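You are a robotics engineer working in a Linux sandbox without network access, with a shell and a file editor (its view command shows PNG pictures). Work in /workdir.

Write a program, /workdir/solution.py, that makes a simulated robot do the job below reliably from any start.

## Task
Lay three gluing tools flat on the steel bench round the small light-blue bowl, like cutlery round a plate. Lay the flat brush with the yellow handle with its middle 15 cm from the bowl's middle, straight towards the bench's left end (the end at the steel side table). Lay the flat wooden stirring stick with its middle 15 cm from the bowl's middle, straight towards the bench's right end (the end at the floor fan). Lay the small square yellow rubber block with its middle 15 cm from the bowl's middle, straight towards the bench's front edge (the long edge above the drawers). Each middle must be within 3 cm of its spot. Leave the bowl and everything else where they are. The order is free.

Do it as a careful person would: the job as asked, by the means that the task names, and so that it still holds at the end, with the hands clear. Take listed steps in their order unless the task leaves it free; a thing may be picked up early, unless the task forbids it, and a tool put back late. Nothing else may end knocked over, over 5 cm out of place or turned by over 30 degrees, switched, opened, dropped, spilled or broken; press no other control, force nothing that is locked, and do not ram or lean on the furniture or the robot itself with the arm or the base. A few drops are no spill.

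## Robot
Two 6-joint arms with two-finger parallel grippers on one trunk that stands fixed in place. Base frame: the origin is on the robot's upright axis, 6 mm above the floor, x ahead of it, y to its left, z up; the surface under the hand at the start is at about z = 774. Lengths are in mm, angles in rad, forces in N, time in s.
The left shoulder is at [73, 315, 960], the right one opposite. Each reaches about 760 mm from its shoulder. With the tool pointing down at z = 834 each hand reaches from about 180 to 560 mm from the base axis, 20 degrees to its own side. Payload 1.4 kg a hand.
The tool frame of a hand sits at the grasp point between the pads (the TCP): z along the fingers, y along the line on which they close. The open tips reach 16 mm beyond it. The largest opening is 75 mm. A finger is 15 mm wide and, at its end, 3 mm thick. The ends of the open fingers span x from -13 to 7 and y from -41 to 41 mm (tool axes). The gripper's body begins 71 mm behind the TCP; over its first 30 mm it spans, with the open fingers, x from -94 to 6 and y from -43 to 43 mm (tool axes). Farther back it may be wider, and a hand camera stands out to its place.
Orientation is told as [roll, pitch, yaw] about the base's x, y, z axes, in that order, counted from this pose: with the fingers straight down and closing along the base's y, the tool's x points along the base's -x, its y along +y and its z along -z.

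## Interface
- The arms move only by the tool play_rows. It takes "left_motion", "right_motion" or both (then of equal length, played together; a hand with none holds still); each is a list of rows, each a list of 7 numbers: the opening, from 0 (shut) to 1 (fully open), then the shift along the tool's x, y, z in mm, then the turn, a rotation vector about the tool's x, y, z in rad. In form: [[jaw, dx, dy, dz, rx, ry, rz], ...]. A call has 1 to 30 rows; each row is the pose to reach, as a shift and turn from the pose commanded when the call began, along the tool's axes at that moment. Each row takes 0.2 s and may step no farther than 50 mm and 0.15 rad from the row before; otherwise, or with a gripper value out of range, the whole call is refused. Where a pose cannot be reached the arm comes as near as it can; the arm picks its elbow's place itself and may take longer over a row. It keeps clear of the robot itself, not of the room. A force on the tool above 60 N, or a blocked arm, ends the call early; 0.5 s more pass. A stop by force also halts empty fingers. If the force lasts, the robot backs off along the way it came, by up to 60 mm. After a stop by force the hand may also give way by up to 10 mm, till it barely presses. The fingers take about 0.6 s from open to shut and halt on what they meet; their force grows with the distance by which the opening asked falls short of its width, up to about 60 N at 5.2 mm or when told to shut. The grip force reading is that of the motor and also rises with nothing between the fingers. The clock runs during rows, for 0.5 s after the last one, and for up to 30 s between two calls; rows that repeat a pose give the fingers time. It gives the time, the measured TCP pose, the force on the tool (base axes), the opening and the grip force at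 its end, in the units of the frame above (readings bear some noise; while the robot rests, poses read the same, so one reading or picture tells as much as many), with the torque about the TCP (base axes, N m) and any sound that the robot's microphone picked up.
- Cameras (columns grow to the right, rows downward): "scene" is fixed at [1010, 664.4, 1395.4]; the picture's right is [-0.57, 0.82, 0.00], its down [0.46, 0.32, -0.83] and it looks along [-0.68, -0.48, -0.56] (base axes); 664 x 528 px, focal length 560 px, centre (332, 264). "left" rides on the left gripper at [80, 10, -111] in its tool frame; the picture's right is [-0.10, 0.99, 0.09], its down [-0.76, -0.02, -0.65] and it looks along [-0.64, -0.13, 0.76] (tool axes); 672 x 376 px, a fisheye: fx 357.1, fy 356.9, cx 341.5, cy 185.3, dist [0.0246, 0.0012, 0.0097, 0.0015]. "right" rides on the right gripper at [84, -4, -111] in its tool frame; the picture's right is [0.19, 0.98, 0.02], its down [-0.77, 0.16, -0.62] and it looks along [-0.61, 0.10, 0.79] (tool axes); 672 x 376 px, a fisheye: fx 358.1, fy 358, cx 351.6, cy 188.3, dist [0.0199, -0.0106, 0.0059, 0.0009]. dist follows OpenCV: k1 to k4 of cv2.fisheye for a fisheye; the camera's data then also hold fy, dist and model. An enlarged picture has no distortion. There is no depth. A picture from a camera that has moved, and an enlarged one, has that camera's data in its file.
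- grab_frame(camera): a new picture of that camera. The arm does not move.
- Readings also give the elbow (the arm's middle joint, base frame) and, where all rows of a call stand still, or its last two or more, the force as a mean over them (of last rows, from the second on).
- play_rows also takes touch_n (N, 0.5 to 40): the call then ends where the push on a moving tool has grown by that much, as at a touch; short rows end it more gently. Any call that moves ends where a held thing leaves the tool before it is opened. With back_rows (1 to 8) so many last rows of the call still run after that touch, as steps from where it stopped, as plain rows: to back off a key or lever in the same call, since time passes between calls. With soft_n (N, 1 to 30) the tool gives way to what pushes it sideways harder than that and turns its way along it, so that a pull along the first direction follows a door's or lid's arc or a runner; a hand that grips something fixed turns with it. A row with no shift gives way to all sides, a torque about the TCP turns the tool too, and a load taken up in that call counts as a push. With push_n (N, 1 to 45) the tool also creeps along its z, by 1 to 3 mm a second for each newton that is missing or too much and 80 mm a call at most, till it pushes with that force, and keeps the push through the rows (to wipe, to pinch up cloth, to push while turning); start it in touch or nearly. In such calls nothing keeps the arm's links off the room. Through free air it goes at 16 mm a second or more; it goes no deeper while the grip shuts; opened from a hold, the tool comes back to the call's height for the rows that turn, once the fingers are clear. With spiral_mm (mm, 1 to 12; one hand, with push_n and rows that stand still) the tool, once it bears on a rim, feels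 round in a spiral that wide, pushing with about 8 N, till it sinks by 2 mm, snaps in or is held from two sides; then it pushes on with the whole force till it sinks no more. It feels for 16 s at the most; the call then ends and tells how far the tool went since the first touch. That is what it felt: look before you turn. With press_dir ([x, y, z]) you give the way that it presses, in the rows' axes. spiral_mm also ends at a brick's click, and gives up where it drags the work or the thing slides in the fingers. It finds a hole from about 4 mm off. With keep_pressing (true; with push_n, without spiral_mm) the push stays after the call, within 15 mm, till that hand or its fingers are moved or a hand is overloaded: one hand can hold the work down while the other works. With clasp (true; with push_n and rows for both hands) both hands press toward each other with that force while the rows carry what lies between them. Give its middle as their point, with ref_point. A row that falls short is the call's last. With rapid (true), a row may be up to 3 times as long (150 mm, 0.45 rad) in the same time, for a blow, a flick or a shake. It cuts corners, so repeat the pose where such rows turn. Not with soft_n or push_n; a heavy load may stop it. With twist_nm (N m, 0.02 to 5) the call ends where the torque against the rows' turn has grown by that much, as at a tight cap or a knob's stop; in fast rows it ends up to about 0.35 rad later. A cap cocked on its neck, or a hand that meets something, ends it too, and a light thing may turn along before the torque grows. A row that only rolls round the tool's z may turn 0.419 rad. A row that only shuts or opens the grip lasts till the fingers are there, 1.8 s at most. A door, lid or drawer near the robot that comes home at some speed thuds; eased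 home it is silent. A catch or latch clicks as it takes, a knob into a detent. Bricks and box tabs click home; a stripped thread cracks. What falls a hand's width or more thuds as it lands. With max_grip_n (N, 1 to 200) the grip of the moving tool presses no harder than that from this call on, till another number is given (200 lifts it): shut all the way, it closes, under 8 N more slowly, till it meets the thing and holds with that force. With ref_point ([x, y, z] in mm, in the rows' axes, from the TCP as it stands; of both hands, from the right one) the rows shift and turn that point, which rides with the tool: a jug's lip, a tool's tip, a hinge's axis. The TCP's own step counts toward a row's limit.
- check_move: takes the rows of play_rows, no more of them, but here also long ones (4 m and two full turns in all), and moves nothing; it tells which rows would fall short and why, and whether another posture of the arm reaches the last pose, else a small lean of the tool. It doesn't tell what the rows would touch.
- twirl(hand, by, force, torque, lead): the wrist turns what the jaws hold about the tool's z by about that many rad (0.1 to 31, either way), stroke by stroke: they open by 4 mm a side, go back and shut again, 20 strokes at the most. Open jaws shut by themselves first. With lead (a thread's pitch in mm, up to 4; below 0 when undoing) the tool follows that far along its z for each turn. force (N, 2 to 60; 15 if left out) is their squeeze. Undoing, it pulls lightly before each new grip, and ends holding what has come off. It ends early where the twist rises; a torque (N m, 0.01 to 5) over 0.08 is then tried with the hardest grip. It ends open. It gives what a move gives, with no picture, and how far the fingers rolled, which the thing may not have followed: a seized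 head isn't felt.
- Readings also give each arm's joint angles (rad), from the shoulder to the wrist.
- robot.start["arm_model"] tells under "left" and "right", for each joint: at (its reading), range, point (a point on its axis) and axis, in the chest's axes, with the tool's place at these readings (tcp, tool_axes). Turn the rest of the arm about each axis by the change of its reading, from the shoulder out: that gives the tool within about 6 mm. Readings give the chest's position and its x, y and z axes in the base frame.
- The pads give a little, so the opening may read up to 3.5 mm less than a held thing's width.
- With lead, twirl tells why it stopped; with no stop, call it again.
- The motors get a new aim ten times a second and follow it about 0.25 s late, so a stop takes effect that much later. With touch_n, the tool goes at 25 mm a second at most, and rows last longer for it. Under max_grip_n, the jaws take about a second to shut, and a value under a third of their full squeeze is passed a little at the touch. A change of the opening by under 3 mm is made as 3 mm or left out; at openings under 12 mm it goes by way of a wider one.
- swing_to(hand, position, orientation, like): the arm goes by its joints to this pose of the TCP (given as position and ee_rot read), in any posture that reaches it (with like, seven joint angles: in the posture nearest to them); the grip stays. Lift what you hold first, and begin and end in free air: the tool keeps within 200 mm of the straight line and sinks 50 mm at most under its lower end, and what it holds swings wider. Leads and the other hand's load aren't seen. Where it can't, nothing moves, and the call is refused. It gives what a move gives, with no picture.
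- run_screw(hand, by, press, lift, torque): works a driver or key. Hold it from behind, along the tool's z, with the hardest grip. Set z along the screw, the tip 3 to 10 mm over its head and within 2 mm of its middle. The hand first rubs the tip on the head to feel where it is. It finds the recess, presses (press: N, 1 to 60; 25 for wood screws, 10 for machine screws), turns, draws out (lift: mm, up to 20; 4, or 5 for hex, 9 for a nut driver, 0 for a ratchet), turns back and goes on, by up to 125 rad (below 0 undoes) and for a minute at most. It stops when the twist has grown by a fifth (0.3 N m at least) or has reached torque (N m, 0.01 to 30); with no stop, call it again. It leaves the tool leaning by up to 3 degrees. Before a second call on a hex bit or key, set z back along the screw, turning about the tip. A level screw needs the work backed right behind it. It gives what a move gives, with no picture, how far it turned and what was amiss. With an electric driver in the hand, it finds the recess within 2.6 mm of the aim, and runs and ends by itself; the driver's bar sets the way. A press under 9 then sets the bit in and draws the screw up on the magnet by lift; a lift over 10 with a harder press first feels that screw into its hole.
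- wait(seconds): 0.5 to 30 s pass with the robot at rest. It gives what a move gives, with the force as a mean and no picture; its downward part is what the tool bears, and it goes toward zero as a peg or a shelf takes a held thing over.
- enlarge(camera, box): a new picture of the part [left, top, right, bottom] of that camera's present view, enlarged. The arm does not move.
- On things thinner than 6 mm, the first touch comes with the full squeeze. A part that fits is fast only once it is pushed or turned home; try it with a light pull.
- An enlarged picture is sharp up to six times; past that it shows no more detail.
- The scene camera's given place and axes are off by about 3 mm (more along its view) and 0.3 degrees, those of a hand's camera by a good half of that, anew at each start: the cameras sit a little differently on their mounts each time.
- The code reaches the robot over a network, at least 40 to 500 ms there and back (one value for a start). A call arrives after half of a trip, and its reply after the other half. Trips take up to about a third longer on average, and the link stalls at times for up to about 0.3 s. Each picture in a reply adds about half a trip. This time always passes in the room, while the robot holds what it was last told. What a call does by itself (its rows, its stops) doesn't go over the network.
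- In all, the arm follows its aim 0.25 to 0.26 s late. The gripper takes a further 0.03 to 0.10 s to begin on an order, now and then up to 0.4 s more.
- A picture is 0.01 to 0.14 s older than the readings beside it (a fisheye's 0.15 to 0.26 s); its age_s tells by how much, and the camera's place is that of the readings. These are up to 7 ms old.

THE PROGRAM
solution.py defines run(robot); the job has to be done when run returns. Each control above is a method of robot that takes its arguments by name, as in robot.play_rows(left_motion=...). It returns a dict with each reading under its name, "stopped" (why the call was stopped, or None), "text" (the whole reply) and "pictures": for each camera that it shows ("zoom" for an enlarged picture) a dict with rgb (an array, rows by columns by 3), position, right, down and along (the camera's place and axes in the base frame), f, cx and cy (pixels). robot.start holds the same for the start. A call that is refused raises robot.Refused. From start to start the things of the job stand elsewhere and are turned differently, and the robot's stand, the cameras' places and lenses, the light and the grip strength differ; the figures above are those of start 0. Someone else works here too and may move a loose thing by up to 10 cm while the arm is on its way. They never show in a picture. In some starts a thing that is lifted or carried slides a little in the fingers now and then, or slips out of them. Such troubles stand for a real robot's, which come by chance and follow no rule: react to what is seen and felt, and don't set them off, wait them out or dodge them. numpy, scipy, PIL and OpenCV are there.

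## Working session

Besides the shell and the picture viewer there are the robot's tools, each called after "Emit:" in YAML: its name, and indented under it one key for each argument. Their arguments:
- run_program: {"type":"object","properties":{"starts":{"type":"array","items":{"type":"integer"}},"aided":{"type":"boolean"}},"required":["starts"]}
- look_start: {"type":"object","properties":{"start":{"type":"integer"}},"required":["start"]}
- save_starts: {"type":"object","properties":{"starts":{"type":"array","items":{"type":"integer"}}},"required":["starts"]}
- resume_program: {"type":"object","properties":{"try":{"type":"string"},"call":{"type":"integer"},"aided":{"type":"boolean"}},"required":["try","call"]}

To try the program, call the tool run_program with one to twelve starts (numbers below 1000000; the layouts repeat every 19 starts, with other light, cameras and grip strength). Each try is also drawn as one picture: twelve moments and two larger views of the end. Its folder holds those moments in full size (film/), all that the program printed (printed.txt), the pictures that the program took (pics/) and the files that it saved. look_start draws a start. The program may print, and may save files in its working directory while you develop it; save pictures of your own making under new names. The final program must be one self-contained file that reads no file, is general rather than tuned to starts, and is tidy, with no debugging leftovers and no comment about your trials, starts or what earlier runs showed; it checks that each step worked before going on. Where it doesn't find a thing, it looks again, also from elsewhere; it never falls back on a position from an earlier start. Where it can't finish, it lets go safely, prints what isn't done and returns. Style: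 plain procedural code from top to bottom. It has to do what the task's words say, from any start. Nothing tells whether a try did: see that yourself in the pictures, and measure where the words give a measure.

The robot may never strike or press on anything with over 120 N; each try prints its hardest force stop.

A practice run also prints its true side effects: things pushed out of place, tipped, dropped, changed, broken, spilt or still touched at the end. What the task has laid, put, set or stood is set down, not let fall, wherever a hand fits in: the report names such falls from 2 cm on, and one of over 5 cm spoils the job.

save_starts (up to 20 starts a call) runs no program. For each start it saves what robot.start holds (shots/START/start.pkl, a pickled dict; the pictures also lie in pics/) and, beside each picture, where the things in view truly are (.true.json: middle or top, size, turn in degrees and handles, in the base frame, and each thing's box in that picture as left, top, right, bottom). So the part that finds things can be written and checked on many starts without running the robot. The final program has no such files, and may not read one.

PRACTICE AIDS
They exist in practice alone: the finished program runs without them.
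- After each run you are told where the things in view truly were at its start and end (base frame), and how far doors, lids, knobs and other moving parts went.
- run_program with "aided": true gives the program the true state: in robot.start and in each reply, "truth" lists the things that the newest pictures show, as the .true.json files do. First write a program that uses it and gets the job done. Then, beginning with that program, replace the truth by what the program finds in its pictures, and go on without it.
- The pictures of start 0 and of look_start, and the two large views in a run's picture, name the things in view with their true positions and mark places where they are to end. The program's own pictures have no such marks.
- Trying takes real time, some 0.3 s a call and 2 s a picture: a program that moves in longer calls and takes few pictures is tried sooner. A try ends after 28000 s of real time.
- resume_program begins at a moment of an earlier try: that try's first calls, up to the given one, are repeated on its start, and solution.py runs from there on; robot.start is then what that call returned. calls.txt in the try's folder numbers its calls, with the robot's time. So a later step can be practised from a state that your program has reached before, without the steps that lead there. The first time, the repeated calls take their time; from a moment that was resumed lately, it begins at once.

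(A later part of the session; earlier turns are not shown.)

View /workdir/dev/ov0.png

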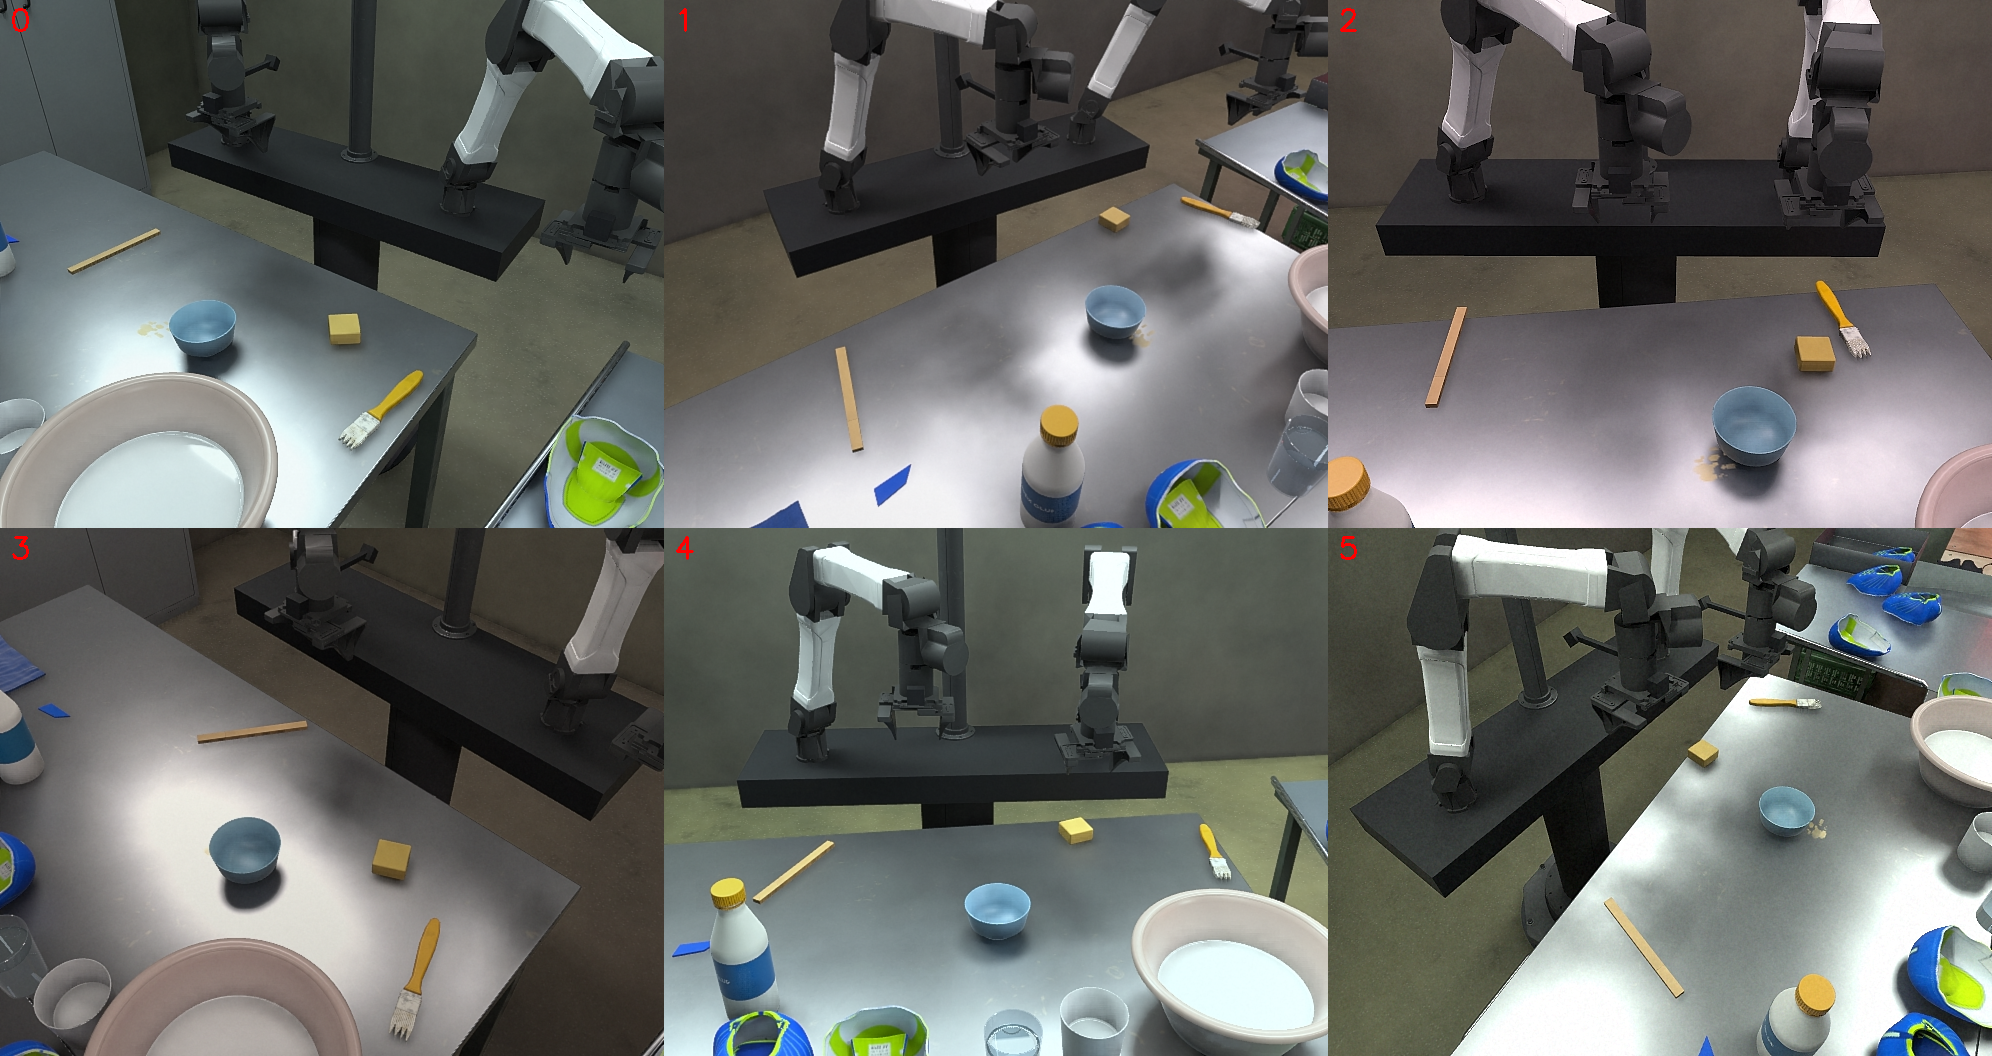

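View /workdir/dev/ov1.png

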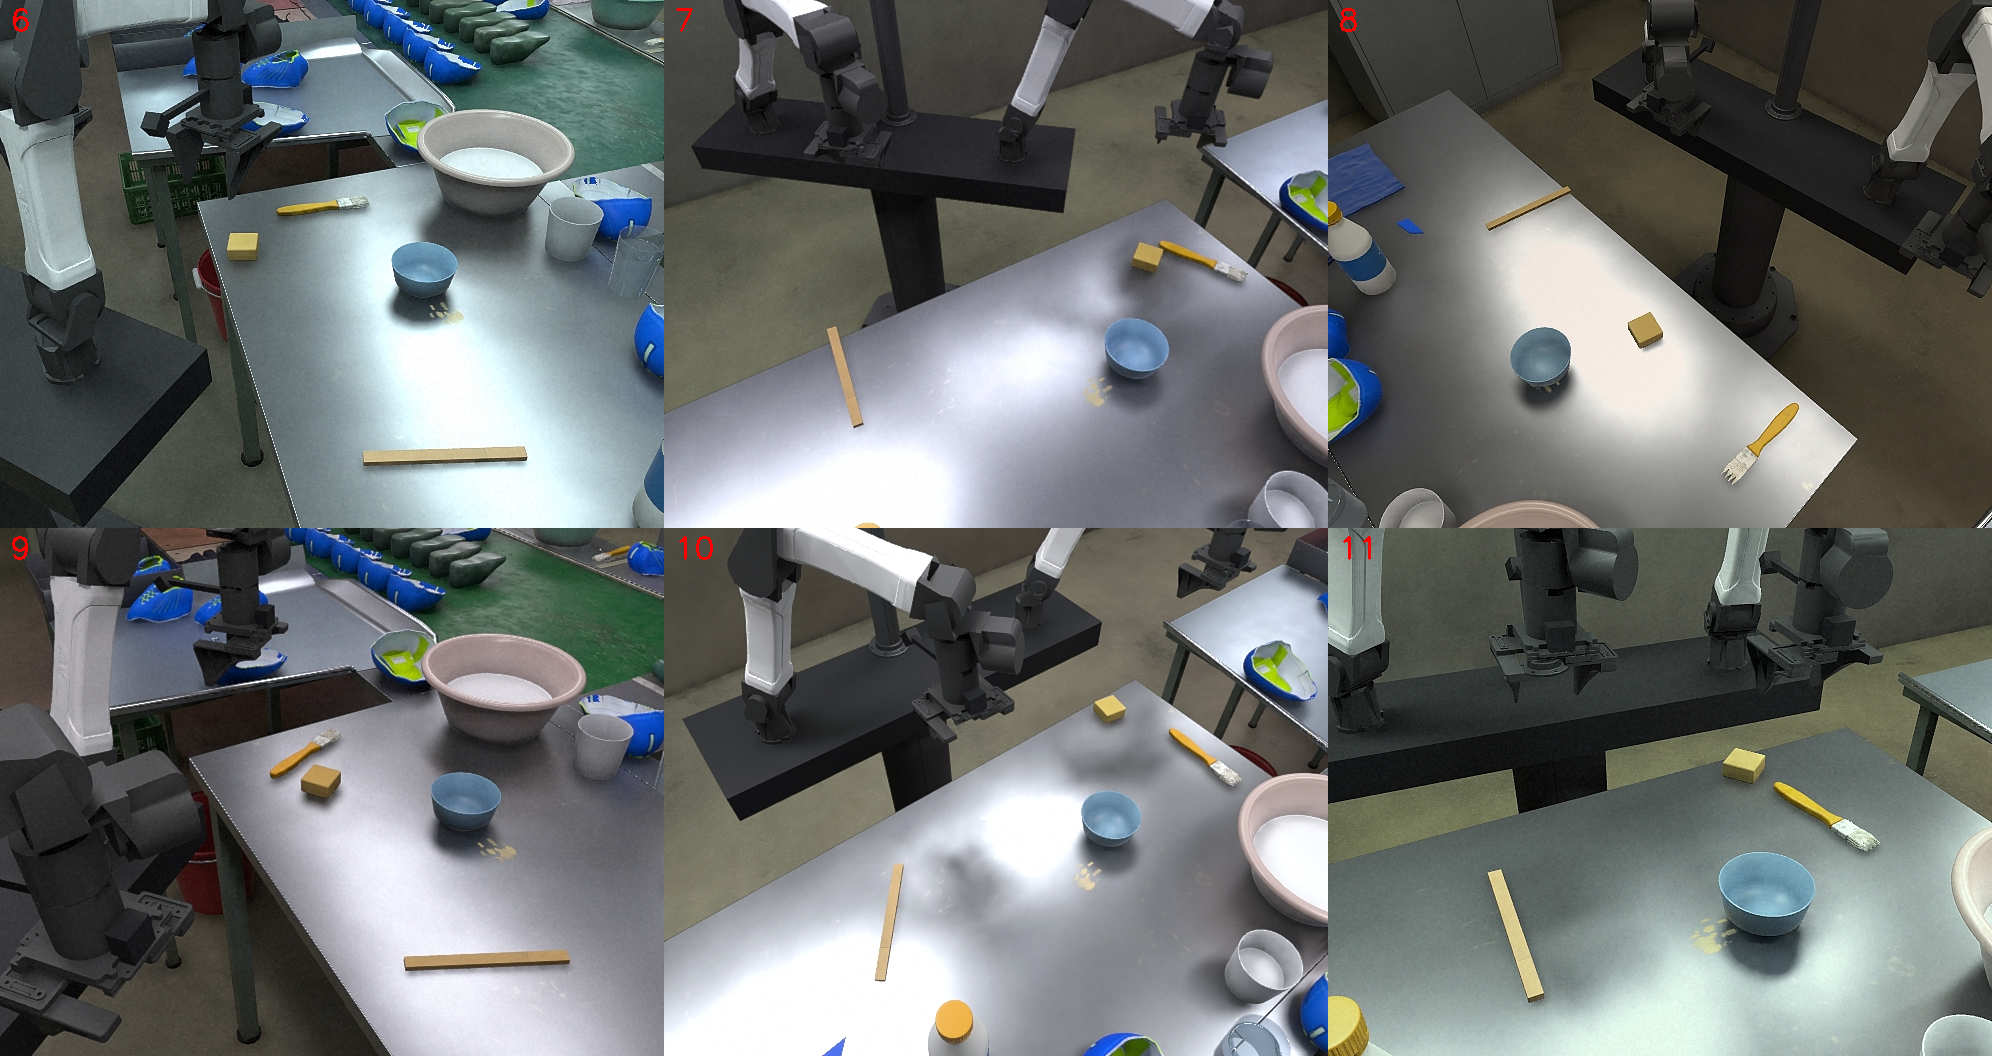

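View /workdir/dev/ov2.png

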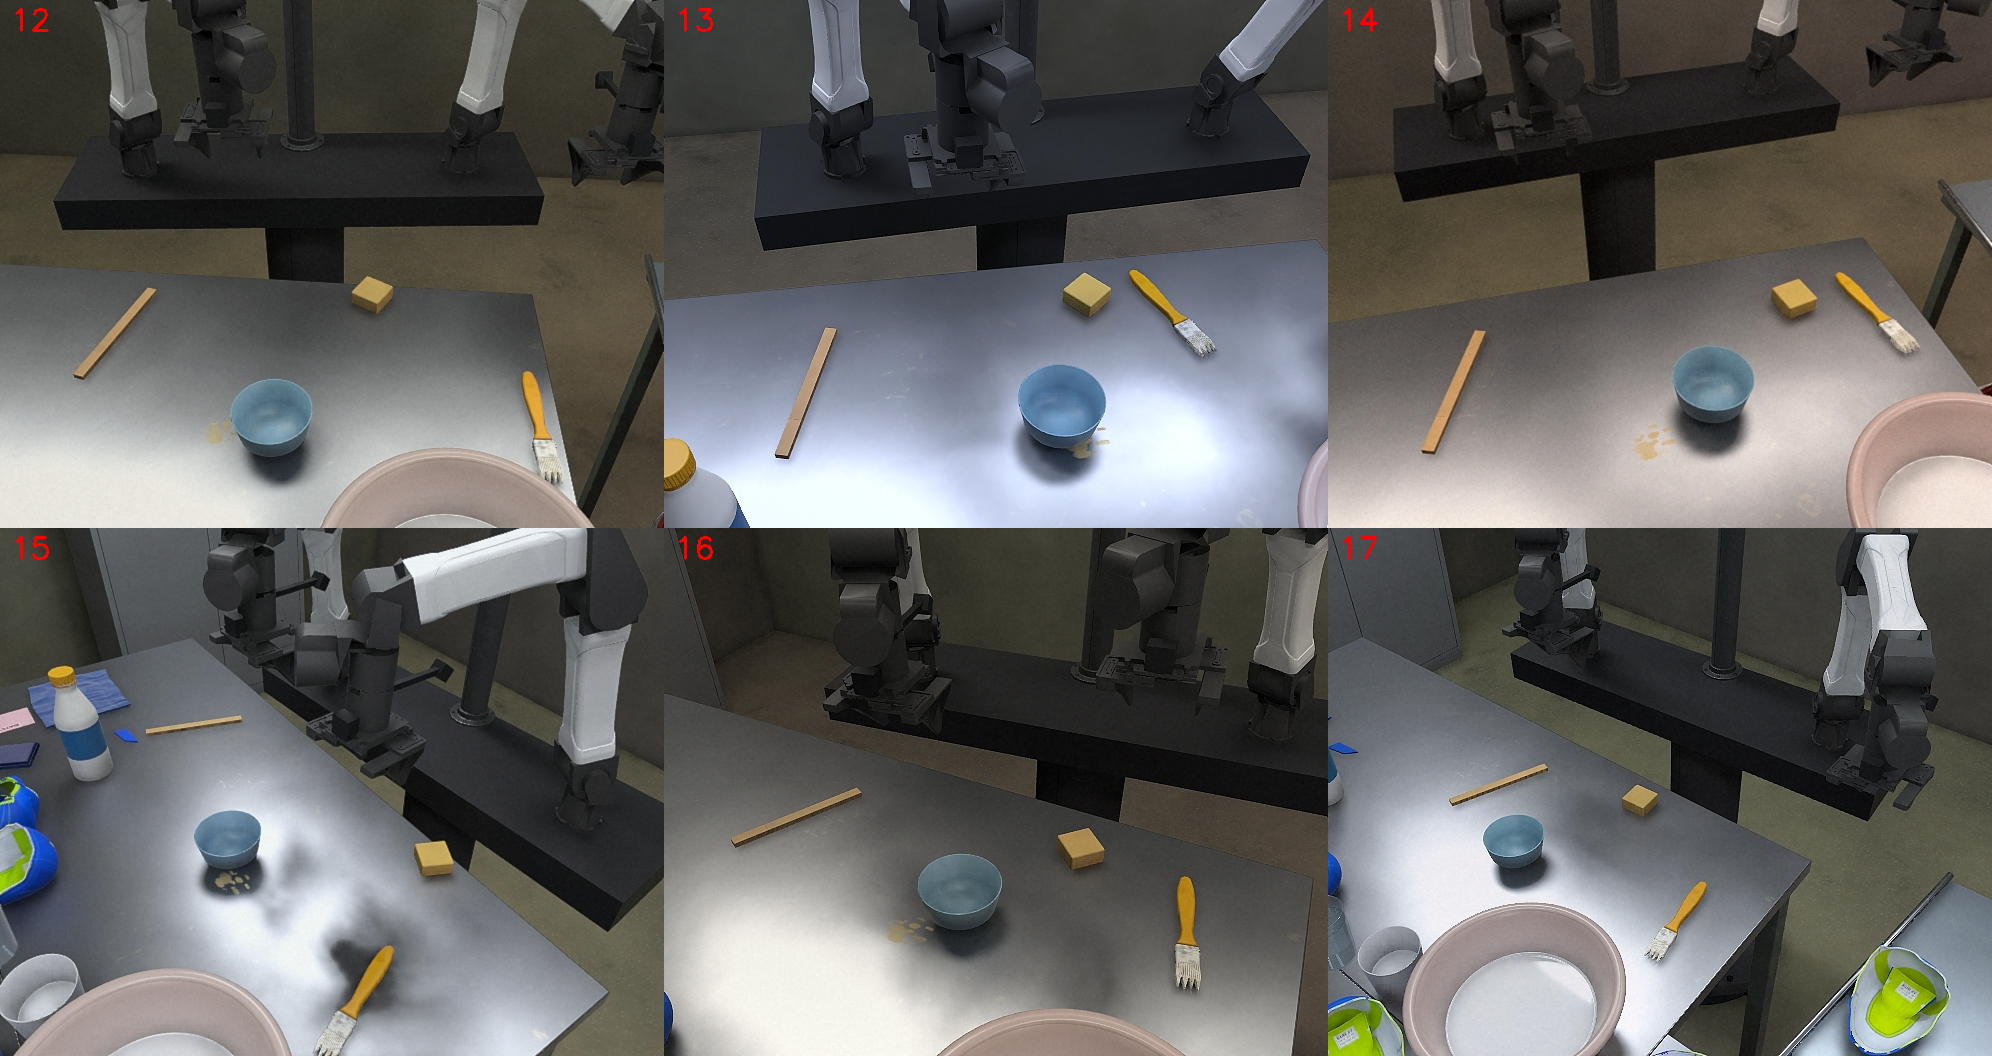

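```bash
cd /workdir; cat > solution.py <<'E'
import numpy as np, pickle, time
from scipy.spatial.transform import Rotation as Rot
DOWN = np.diag([-1.,1.,-1.])
LOG=[]
def pose(r,h):
    return np.array(r[h+'_position']), Rot.from_euler('xyz',r[h+'_ee_rot']).as_matrix()@DOWN
def orient(yaw,tilt):
    return Rot.from_euler('xyz',[0,-tilt,yaw]).as_matrix()@DOWN
def show(tag,r,h):
    LOG.append((tag,r))
    print(tag,r['time'],r[h+'_position'],r[h+'_ee_rot'],r[h+'_ft_force'],r[h+'_finger_gap'],r[h+'_gripper_force'],r['stopped'],list(r.get('pictures',{})))
def move(robot,r,h,p,R,jaw,step=35,hold=0,**kw):
    p0,R0=pose(r,h)
    d=R0.T@(p-p0); w=Rot.from_matrix(R0.T@R).as_rotvec()
    n=int(max(1,np.ceil(np.linalg.norm(d)/step),np.ceil(np.linalg.norm(w)/0.12)))
    rows=[[jaw,*(d*k/n),*(w*k/n)] for k in list(range(1,n+1))+[n]*hold]
    r=robot.play_rows(**{h+'_motion':[[float(x) for x in q] for q in rows]},**kw)
    print('  target',p.round(1),'err',(pose(r,h)[0]-p).round(1),np.degrees(Rot.from_matrix(pose(r,h)[1]@R.T).as_rotvec()).round(1))
    return r
def run(robot):
    r=robot.start
    LOG.append(('start',r))
    T={t['name']:t for t in r['truth']} if isinstance(r['truth'],list) else None
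    print(r['truth'])
    for name,h,tilt,jaw in (('crepe rubber block','left',0.2,1),('stirring stick','right',0.35,0.6),('glue brush','left',0.6,0.7)):
        t=T[name]; c=np.array(t['centre']); yaw=np.radians(t['yaw'])
        if 'block' in name: yaw=(yaw+np.pi/4)%(np.pi/2)-np.pi/4
        if 'brush' in name: c[:2]-=35*np.array([np.cos(yaw),np.sin(yaw)])
        z=t['foot_top_z'][0]
        R=orient(yaw,tilt)
        tip=lambda hh: np.array([c[0],c[1],z+hh])-16*R[:,2]
        for hh in (140,80,40):
            r=move(robot,r,h,tip(hh),R,jaw); show('hover',r,h)
            if hh==140: print(r['text']); print(r.keys())
            r=move(robot,r,h,tip(hh),R,jaw); show('hover2',r,h)
            g=robot.grab_frame(camera=h); LOG.append(('pic',g))
            if hh==140: print(g['text'],g.keys())
        r=move(robot,r,h,tip(-15),R,jaw,step=5,touch_n=6); show('touch',r,h); print(r['text'])
        g=robot.grab_frame(camera=h); LOG.append(('pic',g))
        g=robot.grab_frame(camera='scene'); LOG.append(('pic',g))
        s=g['pictures']['scene']; v=c-s['position']; u=np.array([v@s['right'],v@s['down']])/(v@s['along'])*s['f']+[s['cx'],s['cy']]
        g=robot.enlarge(camera='scene',box=[int(u[0]-80),int(u[1]-90),int(u[0]+110),int(u[1]+50)]); LOG.append(('zoom',g)); print(g['text'],{k:(v if k!='rgb' else v.shape) for k,v in g['pictures']['zoom'].items()})
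        r=robot.play_rows(**{h+'_motion':[[0,0,0,0,0,0,0]]},max_grip_n=30); show('shut',r,h)
        r=move(robot,r,h,tip(40),R,0,step=15); show('lift',r,h)
        g=robot.grab_frame(camera=h); LOG.append(('pic',g))
        r=move(robot,r,h,tip(-15),R,0,step=5,touch_n=6); show('touch',r,h)
        r=robot.play_rows(**{h+'_motion':[[jaw,0,0,0,0,0,0]]}); show('open',r,h)
        r=move(robot,r,h,tip(150),R,jaw,step=25); show('lift',r,h)
    pickle.dump(LOG,open('log.pkl','wb'))
E
cat > dev/kin.py <<'E'
import pickle,numpy as np
from scipy.spatial.transform import Rotation as Rot
for s in range(0,20):
    d=pickle.load(open(f'shots/{s}/start.pkl','rb'))
    for h in ('left','right'):
        R=Rot.from_euler('xyz',d[h+'_ee_rot']).as_matrix()@np.diag([-1.,1,-1]); p=np.array(d[h+'_position']); c=d['pictures'][h]
        print(s,h,(R.T@(c['position']-p)).round(0),(R.T@c['along']).round(2),(R.T@c['right']).round(2),c['f'],d[h+'_ee_rot'],d['chest position'],d['arm_model'][h]['point'][0])
E
python3 dev/kin.py
```

```text
0 left [  81.    9. -110.] [-0.64 -0.13  0.76] [-0.1   0.99  0.09] 357.1 [0.014, 0.003, 0.002] [-0.1, -0.0, 959.9] [60.0, 300.0, -40.9]
0 right [  84.   -3. -111.] [-0.61  0.1   0.79] [0.19 0.98 0.02] 358.1 [0.003, -0.005, 0.002] [-0.1, -0.0, 959.9] [60.0, -300.0, -40.9]
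1 left [  88.    3. -110.] [-0.57 -0.04  0.82] [-0.13  0.99 -0.04] 346.6 [0.014, -0.002, 0.005] [-0.0, -0.0, 959.9] [60.0, 300.0, -40.9]
1 right [  75.   -5. -107.] [-0.64  0.06  0.77] [ 0.08  1.   -0.01] 355.0 [-0.002, -0.005, -0.01] [-0.0, -0.0, 959.9] [60.0, -300.0, -40.9]
2 left [  83.   13. -106.] [-0.55  0.    0.84] [-0.1   0.99 -0.07] 361.0 [0.007, -0.005, 0.0] [-0.1, -0.1, 959.9] [60.0, 300.0, -40.9]
2 right [  84.   -7. -112.] [-0.64  0.11  0.76] [ 0.17  0.99 -0.  ] 335.5 [0.003, 0.0, 0.004] [-0.1, -0.1, 959.9] [60.0, -300.0, -40.9]
3 left [  83.    6. -111.] [-0.54 -0.12  0.83] [-0.19  0.98  0.01] 339.3 [0.011, 0.002, 0.002] [-0.0, -0.0, 960.1] [60.0, 300.0, -40.9]
3 right [  87.   -3. -110.] [-0.55  0.    0.83] [0.03 1.   0.02] 342.2 [-0.003, -0.007, 0.0] [-0.0, -0.0, 960.1] [60.0, -300.0, -40.9]
4 left [  81.    6. -106.] [-0.63 -0.05  0.78] [-0.1   0.99 -0.02] 323.5 [-0.009, -0.007, 0.0] [0.0, -0.2, 960.1] [60.0, 300.0, -40.9]
4 right [  87.  -12. -111.] [-0.66  0.11  0.75] [ 0.09  0.99 -0.06] 332.1 [-0.002, -0.003, 0.0] [0.0, -0.2, 960.1] [60.0, -300.0, -40.9]
5 left [  87.   11. -110.] [-0.57 -0.1   0.82] [-0.11  0.99  0.05] 324.2 [0.01, 0.014, -0.002] [0.0, -0.1, 960.0] [60.0, 300.0, -40.9]
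5 right [  80.   -9. -109.] [-0.65  0.05  0.75] [ 0.06  1.   -0.02] 345.1 [0.0, 0.0, 0.004] [0.0, -0.1, 960.0] [60.0, -300.0, -40.9]
6 left [  85.    7. -106.] [-0.55 -0.    0.84] [-0.15  0.98 -0.09] 309.5 [-0.008, 0.003, -0.003] [-0.0, 0.0, 959.9] [60.0, 300.0, -40.9]
6 right [  88.   -9. -113.] [-0.6   0.1   0.79] [ 0.11  0.99 -0.05] 336.2 [0.007, -0.005, 0.009] [-0.0, 0.0, 959.9] [60.0, -300.0, -40.9]
7 left [  86.    4. -111.] [-0.56 -0.07  0.83] [-0.06  1.    0.04] 339.9 [0.009, 0.011, 0.003] [0.1, -0.0, 959.9] [60.0, 300.0, -40.9]
7 right [  80.  -11. -109.] [-0.55 -0.    0.84] [0.06 1.   0.04] 353.5 [0.0, -0.007, 0.004] [0.1, -0.0, 959.9] [60.0, -300.0, -40.9]
8 left [  83.   11. -110.] [-0.61  0.    0.79] [-0.14  0.98 -0.11] 346.0 [0.011, 0.002, 0.004] [0.1, 0.0, 960.0] [60.0, 300.0, -40.9]
8 right [  80.   -7. -108.] [-0.67  0.04  0.74] [0.11 0.99 0.04] 332.3 [0.007, 0.002, 0.002] [0.1, 0.0, 960.0] [60.0, -300.0, -40.9]
9 left [  81.   10. -106.] [-0.6  -0.04  0.8 ] [-0.02  1.    0.04] 351.0 [-0.007, 0.009, 0.005] [0.0, 0.0, 959.9] [60.0, 300.0, -40.9]
9 right [  87.   -1. -108.] [-0.61  0.01  0.79] [0.14 0.98 0.1 ] 374.1 [-0.003, -0.002, 0.005] [0.0, 0.0, 959.9] [60.0, -300.0, -40.9]
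10 left [  79.    5. -107.] [-0.63 -0.02  0.78] [-0.04  1.   -0.  ] 347.4 [0.012, -0.002, 0.004] [0.1, 0.0, 960.0] [60.0, 300.0, -40.9]
10 right [  82.  -11. -110.] [-0.61  0.01  0.79] [0.02 1.   0.  ] 349.4 [-0.005, 0.012, 0.007] [0.1, 0.0, 960.0] [60.0, -300.0, -40.9]
11 left [  79.    5. -109.] [-0.63 -0.02  0.77] [-0.02  1.    0.01] 339.1 [-0.001, -0.002, 0.0] [-0.0, -0.0, 960.0] [60.0, 300.0, -40.9]
11 right [  81.   -8. -109.] [-0.56  0.06  0.82] [0.18 0.98 0.05] 334.6 [0.001, -0.006, 0.004] [-0.0, -0.0, 960.0] [60.0, -300.0, -40.9]
12 left [  86.   11. -110.] [-0.55 -0.05  0.83] [-0.15  0.99 -0.04] 345.0 [0.01, 0.003, 0.002] [0.1, 0.0, 960.0] [60.0, 300.0, -40.9]
12 right [  86.   -3. -112.] [-0.57  0.06  0.82] [0.16 0.99 0.04] 342.2 [0.009, 0.004, 0.003] [0.1, 0.0, 960.0] [60.0, -300.0, -40.9]
13 left [  79.   10. -108.] [-0.63 -0.04  0.78] [-0.13  0.99 -0.05] 326.7 [0.014, -0.003, 0.002] [0.0, -0.1, 960.0] [60.0, 300.0, -40.9]
13 right [  83.  -13. -112.] [-0.62  0.08  0.78] [0.14 0.99 0.02] 347.9 [0.007, 0.002, 0.0] [0.0, -0.1, 960.0] [60.0, -300.0, -40.9]
14 left [  81.   10. -105.] [-0.57 -0.05  0.82] [-0.16  0.99 -0.05] 326.1 [0.01, 0.004, 0.004] [0.0, 0.1, 960.0] [60.0, 300.0, -40.9]
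14 right [  82.   -6. -107.] [-0.54  0.1   0.83] [ 0.16  0.99 -0.02] 338.2 [0.007, 0.004, 0.002] [0.0, 0.1, 960.0] [60.0, -300.0, -40.9]
15 left [  79.    7. -107.] [-0.66 -0.03  0.75] [-0.1   0.99 -0.05] 330.1 [0.002, 0.014, -0.007] [-0.1, -0.2, 960.0] [60.0, 300.0, -40.9]
15 right [  76.   -6. -108.] [-0.57  0.07  0.82] [0.14 0.99 0.01] 345.9 [0.006, 0.0, 0.002] [-0.1, -0.2, 960.0] [60.0, -300.0, -40.9]
16 left [  80.    8. -109.] [-0.53 -0.12  0.84] [-0.17  0.98  0.03] 340.7 [-0.002, -0.012, -0.004] [0.1, 0.1, 959.9] [60.0, 300.0, -40.9]
16 right [  76.   -3. -108.] [-0.58  0.11  0.81] [ 0.1   0.99 -0.06] 319.0 [0.007, 0.002, 0.004] [0.1, 0.1, 959.9] [60.0, -300.0, -40.9]
17 left [  84.    3. -110.] [-0.6  -0.04  0.8 ] [-0.01  1.    0.04] 349.2 [0.009, 0.005, 0.004] [0.0, 0.1, 959.9] [60.0, 300.0, -40.9]
17 right [  82.   -8. -112.] [-0.62  0.02  0.79] [0.04 1.   0.  ] 329.6 [-0.007, 0.002, 0.003] [0.0, 0.1, 959.9] [60.0, -300.0, -40.9]
18 left [  79.    3. -106.] [-0.56 -0.08  0.82] [-0.05  1.    0.06] 356.2 [0.005, 0.0, 0.0] [-0.1, 0.3, 960.0] [60.0, 300.0, -40.9]
18 right [  83.  -11. -110.] [-0.56  0.01  0.83] [0.1  0.99 0.06] 328.3 [0.0, -0.002, 0.003] [-0.1, 0.3, 960.0] [60.0, -300.0, -40.9]
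19 left [  79.    7. -111.] [-0.63 -0.01  0.77] [-0.    1.    0.01] 338.3 [0.014, 0.003, 0.002] [-0.0, -0.1, 959.8] [60.0, 300.0, -40.9]
19 right [  82.   -3. -107.] [-0.67  0.06  0.74] [0.1  1.   0.01] 337.9 [0.003, -0.005, 0.002] [-0.0, -0.1, 959.8] [60.0, -300.0, -40.9]
```

Emit:
run_program:
  starts: [0]
  aided: true

```text
start 0: the program ran to its end; ended at 58 s after 57 calls; force stops 0; side effects: none; picture: runs/002_start0/film.png
truly, at the start (base frame, mm): glue brush middle [520.0, 412.0, 780.0], turned -7.0 degrees; gluing bench middle [813.0, -203.0, 384.0], turned -91.0 degrees; stirring stick middle [480.0, -243.0, 778.0], turned -6.0 degrees; crepe rubber block middle [422.0, 274.0, 786.0], turned -51.0 degrees; open upper on the side table middle [478.0, 691.0, 794.0]; small blue bowl middle [570.0, 104.0, 799.0], turned -91.0 degrees
truly, at the end (base frame, mm): glue brush middle [526.0, 417.0, 780.0], turned -7.0 degrees; gluing bench middle [813.0, -203.0, 384.0], turned -91.0 degrees; stirring stick middle [484.0, -243.0, 778.0], turned -6.0 degrees; crepe rubber block middle [428.0, 276.0, 786.0], turned -52.0 degrees; screw cap middle [656.0, -378.0, 977.0], turned 14.0 degrees; bottle of glue middle [656.0, -378.0, 878.0], turned 14.0 degrees; blue foam offcut middle [586.0, -476.0, 776.0]; open upper on the side table middle [478.0, 691.0, 794.0]; small blue bowl middle [570.0, 104.0, 799.0], turned -91.0 degrees; upper by the basin middle [797.0, 547.0, 793.0]; pink glue basin middle [827.0, 290.0, 831.0], turned -91.0 degrees; upper lying collar up middle [852.0, -337.0, 814.0]; waiting upper middle [858.0, -189.0, 793.0]
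truly, parts that move: top drawer slides from 0 (shut) to 360 (open) mm: 0 at the start, 0 to 0 on the way, 0 at the end
827.2] err [-0.3 -0.3 -0. ] [ 0.1 -0.2 -0.3]
hover2 45.5 [476.0, 417.1, 827.2] [0.002, -0.604, -0.129] [-2.3, -1.2, 1.2] 52.0 0.1 None []
  target [476.3 417.4 772.2] err [ 0.  -2.4 13.5] [-0.7  0.1 -0.3]
touch 48.4 [476.3, 415.0, 785.7] [-0.016, -0.599, -0.119] [1.2, 1.1, -0.2] 52.0 0.2 stopped in row 11 (left hand): the force on the tool changed by as much as was asked; the commanded pose now lies on the row's line, as far along as the tool got []
time: 48.4
left_position: [476.3, 415.0, 785.7]
left_ee_rot: [-0.016, -0.599, -0.119]
left_ft_force: [1.2, 1.1, -0.2]
left_torque: [0.03, 0.08, 0.01]
left_finger_gap: 52.0
left_gripper_force: 0.2
left_joint angles: [-0.333, 0.555, 0.0, 2.014, 0.03, 1.309, -0.382]
left_elbow: [209.9, 352.0, 1184.1]
right_position: [472.1, -242.2, 931.3]
right_ee_rot: [-0.003, -0.333, -0.103]
right_ft_force: [-1.1, 0.2, -0.2]
right_torque: [0.0, 0.01, -0.02]
right_finger_gap: 45.1
right_gripper_force: 0.1
right_joint angles: [0.148, 0.428, 0.0, 1.491, 0.901, 1.656, 0.239]
right_elbow: [188.1, -280.8, 1199.9]
left joints allow a turn about the tool's z of: [1.571, -2.443]
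chest position: [-0.1, -0.0, 959.9]
chest axes: [[1.0, 0.0, 0.0], [0.0, 1.0, 0.0], [0.0, 0.0, 1.0]]
stopped in row 11 (left hand): the force on the tool changed by as much as was asked; the commanded pose now lies on the row's line, as far along as the tool got
3.49 times; it has an f, cx and cy of its own {'position': array([1010. ,  664.4, 1395.4]), 'right': array([-0.5749,  0.8183,  0.    ]), 'down': array([ 0.4605,  0.3235, -0.8266]), 'along': array([-0.6764, -0.4752, -0.5628]), 'f': 1956.8, 'cx': 45.4, 'cy': -109.9, 'age_s': 0.022, 'rgb': (528, 664, 3)}
shut 51.1 [476.1, 414.3, 785.4] [-0.021, -0.597, -0.111] [-1.0, -0.8, -0.2] 22.8 26.9 None []
  target [476.3 417.4 827.2] err [-4.1 -1.4 -6.8] [-0.7  1.2  0.1]
lift 52.3 [472.2, 416.0, 820.4] [-0.018, -0.581, -0.111] [0.4, -0.9, -2.8] 22.8 26.6 None []
  target [476.3 417.4 772.2] err [ 5.5  3.5 13.8] [ 0.9 -1.4 -0. ]
touch 55.3 [481.8, 420.9, 786.0] [0.022, -0.622, -0.135] [-0.5, 0.4, -0.3] 22.8 26.6 stopped in row 10 (left hand): the force on the tool changed by as much as was asked; the commanded pose now lies on the row's line, as far along as the tool got []
open 56.3 [482.8, 422.6, 786.8] [0.035, -0.621, -0.138] [1.7, 0.8, 1.2] 52.7 0.0 None []
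  target [476.3 417.4 937.2] err [-3.6 -0.8 -8.2] [-0.3  1.3 -0.1]
lift 58.3 [472.7, 416.6, 929.0] [-0.009, -0.578, -0.119] [-1.4, -0.4, -3.5] 52.7 0.2 None []
```

```bash
cd /workdir; ls runs/002_start0 runs/002_start0/*/; cat runs/002_start0/printed.txt | cut -c1-250 | grep -v -E '^(left_|right_|chest|time)' | head -120; head -20 runs/002_start0/calls.txt
```

```text
runs/002_start0:
calls.txt
film
film.png
log.pkl
pics
printed.txt
solution.py

runs/002_start0/film/:
00_0s.png
01_6s.png
02_11s.png
03_17s.png
04_22s.png
05_29s.png
06_36s.png
07_42s.png
08_48s.png
09_49s.png
10_55s.png
11_58s.png

runs/002_start0/pics/:
000_left.json
000_left.png
000_right.json
000_right.png
000_scene.json
000_scene.png
003_left.json
003_left.png
007_left.json
007_left.png
010_left.json
010_left.png
012_left.json
012_left.png
013_scene.json
013_scene.png
014_zoom.json
014_zoom.png
017_left.json
017_left.png
025_right.json
025_right.png
028_right.json
028_right.png
031_right.json
031_right.png
034_right.json
034_right.png
035_scene.json
035_scene.png
036_zoom.json
036_zoom.png
039_right.json
039_right.png
047_left.json
047_left.png
050_left.json
050_left.png
053_left.json
053_left.png
056_left.json
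056_left.png
057_scene.json
057_scene.png
058_zoom.json
058_zoom.png
061_left.json
061_left.png
[{'name': 'glue brush', 'centre': [520.0, 412.0, 780.0], 'size': [177.0, 28.0, 12.0], 'yaw': -7.0, 'tilt': 0, 'foot_top_z': [774.0, 786.0]}, {'name': 'gluing bench', 'centre': [813.0, -203.0, 384.0], 'size': [1300.0, 1070.0, 780.0], 'yaw': -91.0, 'ti
  target [419.5 272.  929.7] err [-0.9 -0.8  1.2] [-0.4  0.  -0.3]
hover 2.8 [418.6, 271.2, 930.9] [-0.005, -0.195, 0.677] [-5.2, 0.3, -1.5] 75.0 0.1 None []
left joints allow a turn about the tool's z of: [2.967, -1.222]
dict_keys(['stopped', 'text', 'time', 'left_position', 'left_ee_rot', 'left_ft_force', 'left_torque', 'left_finger_gap', 'left_gripper_force', 'left_joint angles', 'left_elbow', 'right_position', 'right_ee_rot', 'right_ft_force', 'right_torque', 'rig
  target [419.5 272.  929.7] err [0.1 0.1 0.9] [-0.  -0.2  0.1]
hover2 3.6 [419.6, 272.1, 930.6] [-0.003, -0.203, 0.683] [-3.6, 1.0, 0.0] 75.0 0.1 None []
taken dict_keys(['stopped', 'text', 'taken', 'truth', 'pictures'])
  target [419.5 272.  869.7] err [3.2 0.  3. ] [ 0.  -0.5  0.1]
hover 4.7 [422.7, 272.0, 872.7] [-0.005, -0.207, 0.684] [-0.2, 0.2, 2.8] 75.0 0.0 None []
  target [419.5 272.  869.7] err [-0.9  0.9 -1.4] [0.1 0.  0.2]
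hover2 5.5 [418.6, 272.9, 868.3] [0.002, -0.201, 0.684] [-1.8, 0.8, 1.2] 75.0 0.1 None []
  target [419.5 272.  829.7] err [-0.3 -0.1  1.2] [ 0.2 -0.   0.1]
hover 6.7 [419.2, 271.9, 830.9] [0.002, -0.202, 0.682] [0.4, 0.8, 1.2] 75.0 0.0 None []
  target [419.5 272.  829.7] err [ 0.4  0.3 -0.1] [ 0.2 -0.1 -0.2]
hover2 7.5 [419.9, 272.3, 829.6] [0.002, -0.203, 0.677] [0.3, 0.3, 1.5] 75.0 0.0 None []
  target [419.5 272.  774.7] err [-2.   0.4 15. ] [-0.   0.4 -0.1]
touch 10.3 [417.5, 272.4, 789.7] [0.004, -0.194, 0.679] [-0.8, 1.5, 0.3] 75.0 0.0 stopped in row 10 (left hand): the force on the tool changed by as much as was asked; the commanded pose now lies on the row's line, as far along as the tool got []
left joints allow a turn about the tool's z of: [2.967, -1.222]
stopped in row 10 (left hand): the force on the tool changed by as much as was asked; the commanded pose now lies on the row's line, as far along as the tool got
3.49 times; it has an f, cx and cy of its own {'position': array([1010. ,  664.4, 1395.4]), 'right': array([-0.5749,  0.8183,  0.    ]), 'down': array([ 0.4605,  0.3235, -0.8266]), 'along': array([-0.6764, -0.4752, -0.5628]), 'f': 1956.8, 'cx': 241.1
shut 12.7 [416.8, 272.2, 790.0] [0.005, -0.19, 0.679] [-1.7, -0.2, 0.0] 46.2 25.6 None []
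  target [419.5 272.  829.7] err [-3.1  0.  -8.3] [-0.   1.3 -0.1]
lift 13.9 [416.4, 272.0, 821.4] [0.014, -0.182, 0.677] [0.6, -0.3, -2.5] 46.2 26.0 None []
  target [419.5 272.  774.7] err [ 3.6 -0.2 16. ] [-0.1 -0.8 -0.1]
touch 16.9 [423.1, 271.8, 790.7] [-0.01, -0.209, 0.681] [-0.8, -0.6, 0.9] 46.2 26.7 stopped in row 10 (left hand): the force on the tool changed by as much as was asked; the commanded pose now lies on the row's line, as far along as the tool got []
open 17.9 [423.6, 271.9, 791.0] [-0.012, -0.213, 0.681] [1.7, -1.0, 0.5] 75.0 0.0 None []
  target [419.5 272.  939.7] err [-2.1  0.  -6.5] [0.1 0.9 0.3]
lift 19.7 [417.4, 272.0, 933.2] [0.012, -0.189, 0.684] [0.2, 1.9, -2.3] 75.0 0.2 None []
  target [ 474.5 -242.4  929. ] err [-3.1 -0.9  1.1] [-0.3  0.1 -0.1]
hover 22.1 [471.4, -243.3, 930.1] [-0.005, -0.348, -0.105] [-8.9, -0.4, -1.9] 45.1 0.1 None []
right joints allow a turn about the tool's z of: [1.745, -2.269]
dict_keys(['stopped', 'text', 'time', 'left_position', 'left_ee_rot', 'left_ft_force', 'left_torque', 'left_finger_gap', 'left_gripper_force', 'left_joint angles', 'left_elbow', 'right_position', 'right_ee_rot', 'right_ft_force', 'right_torque', 'rig
  target [ 474.5 -242.4  929. ] err [-0.  -0.2 -0.3] [ 0.1  0.2 -0. ]
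hover2 22.9 [474.5, -242.6, 928.7] [0.002, -0.346, -0.106] [-8.8, -0.3, -2.1] 45.1 0.1 None []
taken dict_keys(['stopped', 'text', 'taken', 'truth', 'pictures'])
  target [ 474.5 -242.4  869. ] err [5.6 1.  4.9] [ 0.1 -1.  -0.1]
hover 24.1 [480.1, -241.4, 873.9] [0.003, -0.368, -0.107] [0.4, -0.4, 3.1] 45.1 0.0 None []
  target [ 474.5 -242.4  869. ] err [ 0.7  0.3 -0.6] [ 0.1 -0.1 -0. ]
hover2 24.8 [475.2, -242.1, 868.4] [0.002, -0.351, -0.106] [0.0, 0.4, 1.6] 45.1 0.1 None []
  target [ 474.5 -242.4  829. ] err [-1.2  0.   0.6] [ 0.   0.1 -0.1]
hover 26.0 [473.3, -242.4, 829.6] [0.0, -0.349, -0.106] [-1.3, 0.2, 2.7] 45.1 0.1 None []
  target [ 474.5 -242.4  829. ] err [-2.2 -0.5 -1.6] [-0.1  0.5 -0.1]
hover2 26.8 [472.3, -242.9, 827.4] [-0.002, -0.342, -0.105] [-2.2, 0.2, 1.9] 45.1 0.0 None []
  target [ 474.5 -242.4  774. ] err [ 1.9  0.7 20.1] [-0.  -0.1  0.3]
touch 29.5 [476.4, -241.7, 794.1] [0.0, -0.351, -0.1] [0.0, -0.4, 1.3] 45.1 0.2 stopped in row 10 (right hand): the force on the tool changed by as much as was asked; the commanded pose now lies on the row's line, as far along as the tool got []
right joints allow a turn about the tool's z of: [1.745, -2.269]
stopped in row 10 (right hand): the force on the tool changed by as much as was asked; the commanded pose now lies on the row's line, as far along as the tool got
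3.49 times; it has an f, cx and cy of its own {'position': array([1010. ,  664.4, 1395.4]), 'right': array([-0.5749,  0.8183,  0.    ]), 'down': array([ 0.4605,  0.3235, -0.8266]), 'along': array([-0.6764, -0.4752, -0.5628]), 'f': 1956.8, 'cx': 1034.
shut 31.9 [476.5, -241.8, 794.1] [0.0, -0.351, -0.101] [-1.0, -0.4, -0.6] 15.1 26.4 None []
  target [ 474.5 -242.4  829. ] err [-3.  -0.1 -8.3] [-0.2  0.9  0.2]
lift 33.1 [471.5, -242.5, 820.7] [-0.005, -0.335, -0.099] [0.0, -0.2, -2.1] 15.1 26.3 None []
  target [ 474.5 -242.4  774. ] err [ 5.4  1.8 20.4] [ 0.2 -1.2 -0. ]
touch 36.0 [479.9, -240.6, 794.4] [0.007, -0.371, -0.108] [2.3, 0.3, -0.5] 15.1 25.0 stopped in row 10 (right hand): the force on the tool changed by as much as was asked; the commanded pose now lies on the row's line, as far along as the tool got []
open 37.0 [479.3, -241.1, 794.5] [0.005, -0.369, -0.108] [1.0, 0.2, -0.4] 45.1 0.0 None []
  target [ 474.5 -242.4  939. ] err [-2.7  0.2 -7.7] [-0.1  1.   0. ]
lift 38.8 [471.8, -242.2, 931.3] [-0.003, -0.333, -0.103] [0.8, 0.7, -2.7] 45.1 0.1 None []
  target [476.3 417.4 927.2] err [-1.7 -1.7  2.9] [0.1 0.  0.1]
hover 41.0 [474.6, 415.7, 930.1] [0.002, -0.599, -0.122] [-4.8, -3.3, 0.0] 52.0 0.0 None []
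left joints allow a turn about the tool's z of: [1.571, -2.443]
dict_keys(['stopped', 'text', 'time', 'left_position', 'left_ee_rot', 'left_ft_force', 'left_torque', 'left_finger_gap', 'left_gripper_force', 'left_joint angles', 'left_elbow', 'right_position', 'right_ee_rot', 'right_ft_force', 'right_torque', 'rig
  target [476.3 417.4 927.2] err [-0.9  0.6 -1. ] [0.  0.3 0.1]
hover2 41.8 [475.4, 418.0, 926.2] [0.0, -0.595, -0.121] [-0.4, -0.9, -0.2] 52.0 0.0 None []
taken dict_keys(['stopped', 'text', 'taken', 'truth', 'pictures'])
  target [476.3 417.4 867.2] err [4.5 1.4 3.8] [ 0.3 -0.4  0. ]
hover 43.0 [480.8, 418.8, 871.0] [0.007, -0.607, -0.126] [-0.8, -1.0, 2.7] 52.0 0.0 None []
  target [476.3 417.4 867.2] err [-2.5 -0.6 -5.4] [0.  0.3 0. ]
hover2 43.8 [473.8, 416.8, 861.8] [0.0, -0.595, -0.122] [2.0, 0.3, 0.2] 52.0 0.0 None []
  target [476.3 417.4 827.2] err [1.8 1.2 4.2] [ 0.1 -0.4  0.1]
hover 44.7 [478.1, 418.6, 831.4] [0.004, -0.607, -0.122] [-0.6, -1.7, 3.5] 52.0 0.0 None []
  target [476.3 417.4 827.2] err [-0.3 -0.3 -0. ] [ 0.1 -0.2 -0.3]
hover2 45.5 [476.0, 417.1, 827.2] [0.002, -0.604, -0.129] [-2.3, -1.2, 1.2] 52.0 0.1 None []
  target [476.3 417.4 772.2] err [ 0.  -2.4 13.5] [-0.7  0.1 -0.3]
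touch 48.4 [476.3, 415.0, 785.7] [-0.016, -0.599, -0.119] [1.2, 1.1, -0.2] 52.0 0.2 stopped in row 11 (left hand): the force on the tool changed by as much as was asked; the commanded pose now lies on the row's line, as far along as the tool got []
left joints allow a turn about the tool's z of: [1.571, -2.443]
stopped in row 11 (left hand): the force on the tool changed by as much as was asked; the commanded pose now lies on the row's line, as far along as the tool got
3.49 times; it has an f, cx and cy of its own {'position': array([1010. ,  664.4, 1395.4]), 'right': array([-0.5749,  0.8183,  0.    ]), 'down': array([ 0.4605,  0.3235, -0.8266]), 'along': array([-0.6764, -0.4752, -0.5628]), 'f': 1956.8, 'cx': 45.4,
shut 51.1 [476.1, 414.3, 785.4] [-0.021, -0.597, -0.111] [-1.0, -0.8, -0.2] 22.8 26.9 None []
  target [476.3 417.4 827.2] err [-4.1 -1.4 -6.8] [-0.7  1.2  0.1]
lift 52.3 [472.2, 416.0, 820.4] [-0.018, -0.581, -0.111] [0.4, -0.9, -2.8] 22.8 26.6 None []
  target [476.3 417.4 772.2] err [ 5.5  3.5 13.8] [ 0.9 -1.4 -0. ]
touch 55.3 [481.8, 420.9, 786.0] [0.022, -0.622, -0.135] [-0.5, 0.4, -0.3] 22.8 26.6 stopped in row 10 (left hand): the force on the tool changed by as much as was asked; the commanded pose now lies on the row's line, as far along as the tool got []
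open 56.3 [482.8, 422.6, 786.8] [0.035, -0.621, -0.138] [1.7, 0.8, 1.2] 52.7 0.0 None []
  target [476.3 417.4 937.2] err [-3.6 -0.8 -8.2] [-0.3  1.3 -0.1]
lift 58.3 [472.7, 416.6, 929.0] [-0.009, -0.578, -0.119] [-1.4, -0.4, -3.5] 52.7 0.2 None []
1 2.8 s play_rows
2 3.6 s play_rows
3 3.7 s grab_frame
4 4.7 s play_rows
5 5.5 s play_rows
6 5.6 s grab_frame
7 6.7 s play_rows
8 7.5 s play_rows
9 7.5 s grab_frame
10 10.3 s play_rows
11 10.4 s grab_frame
12 10.5 s grab_frame
13 10.7 s enlarge
14 12.7 s play_rows
15 13.9 s play_rows
16 14.0 s grab_frame
17 16.9 s play_rows
18 17.9 s play_rows
19 19.7 s play_rows
20 22.1 s play_rows
```

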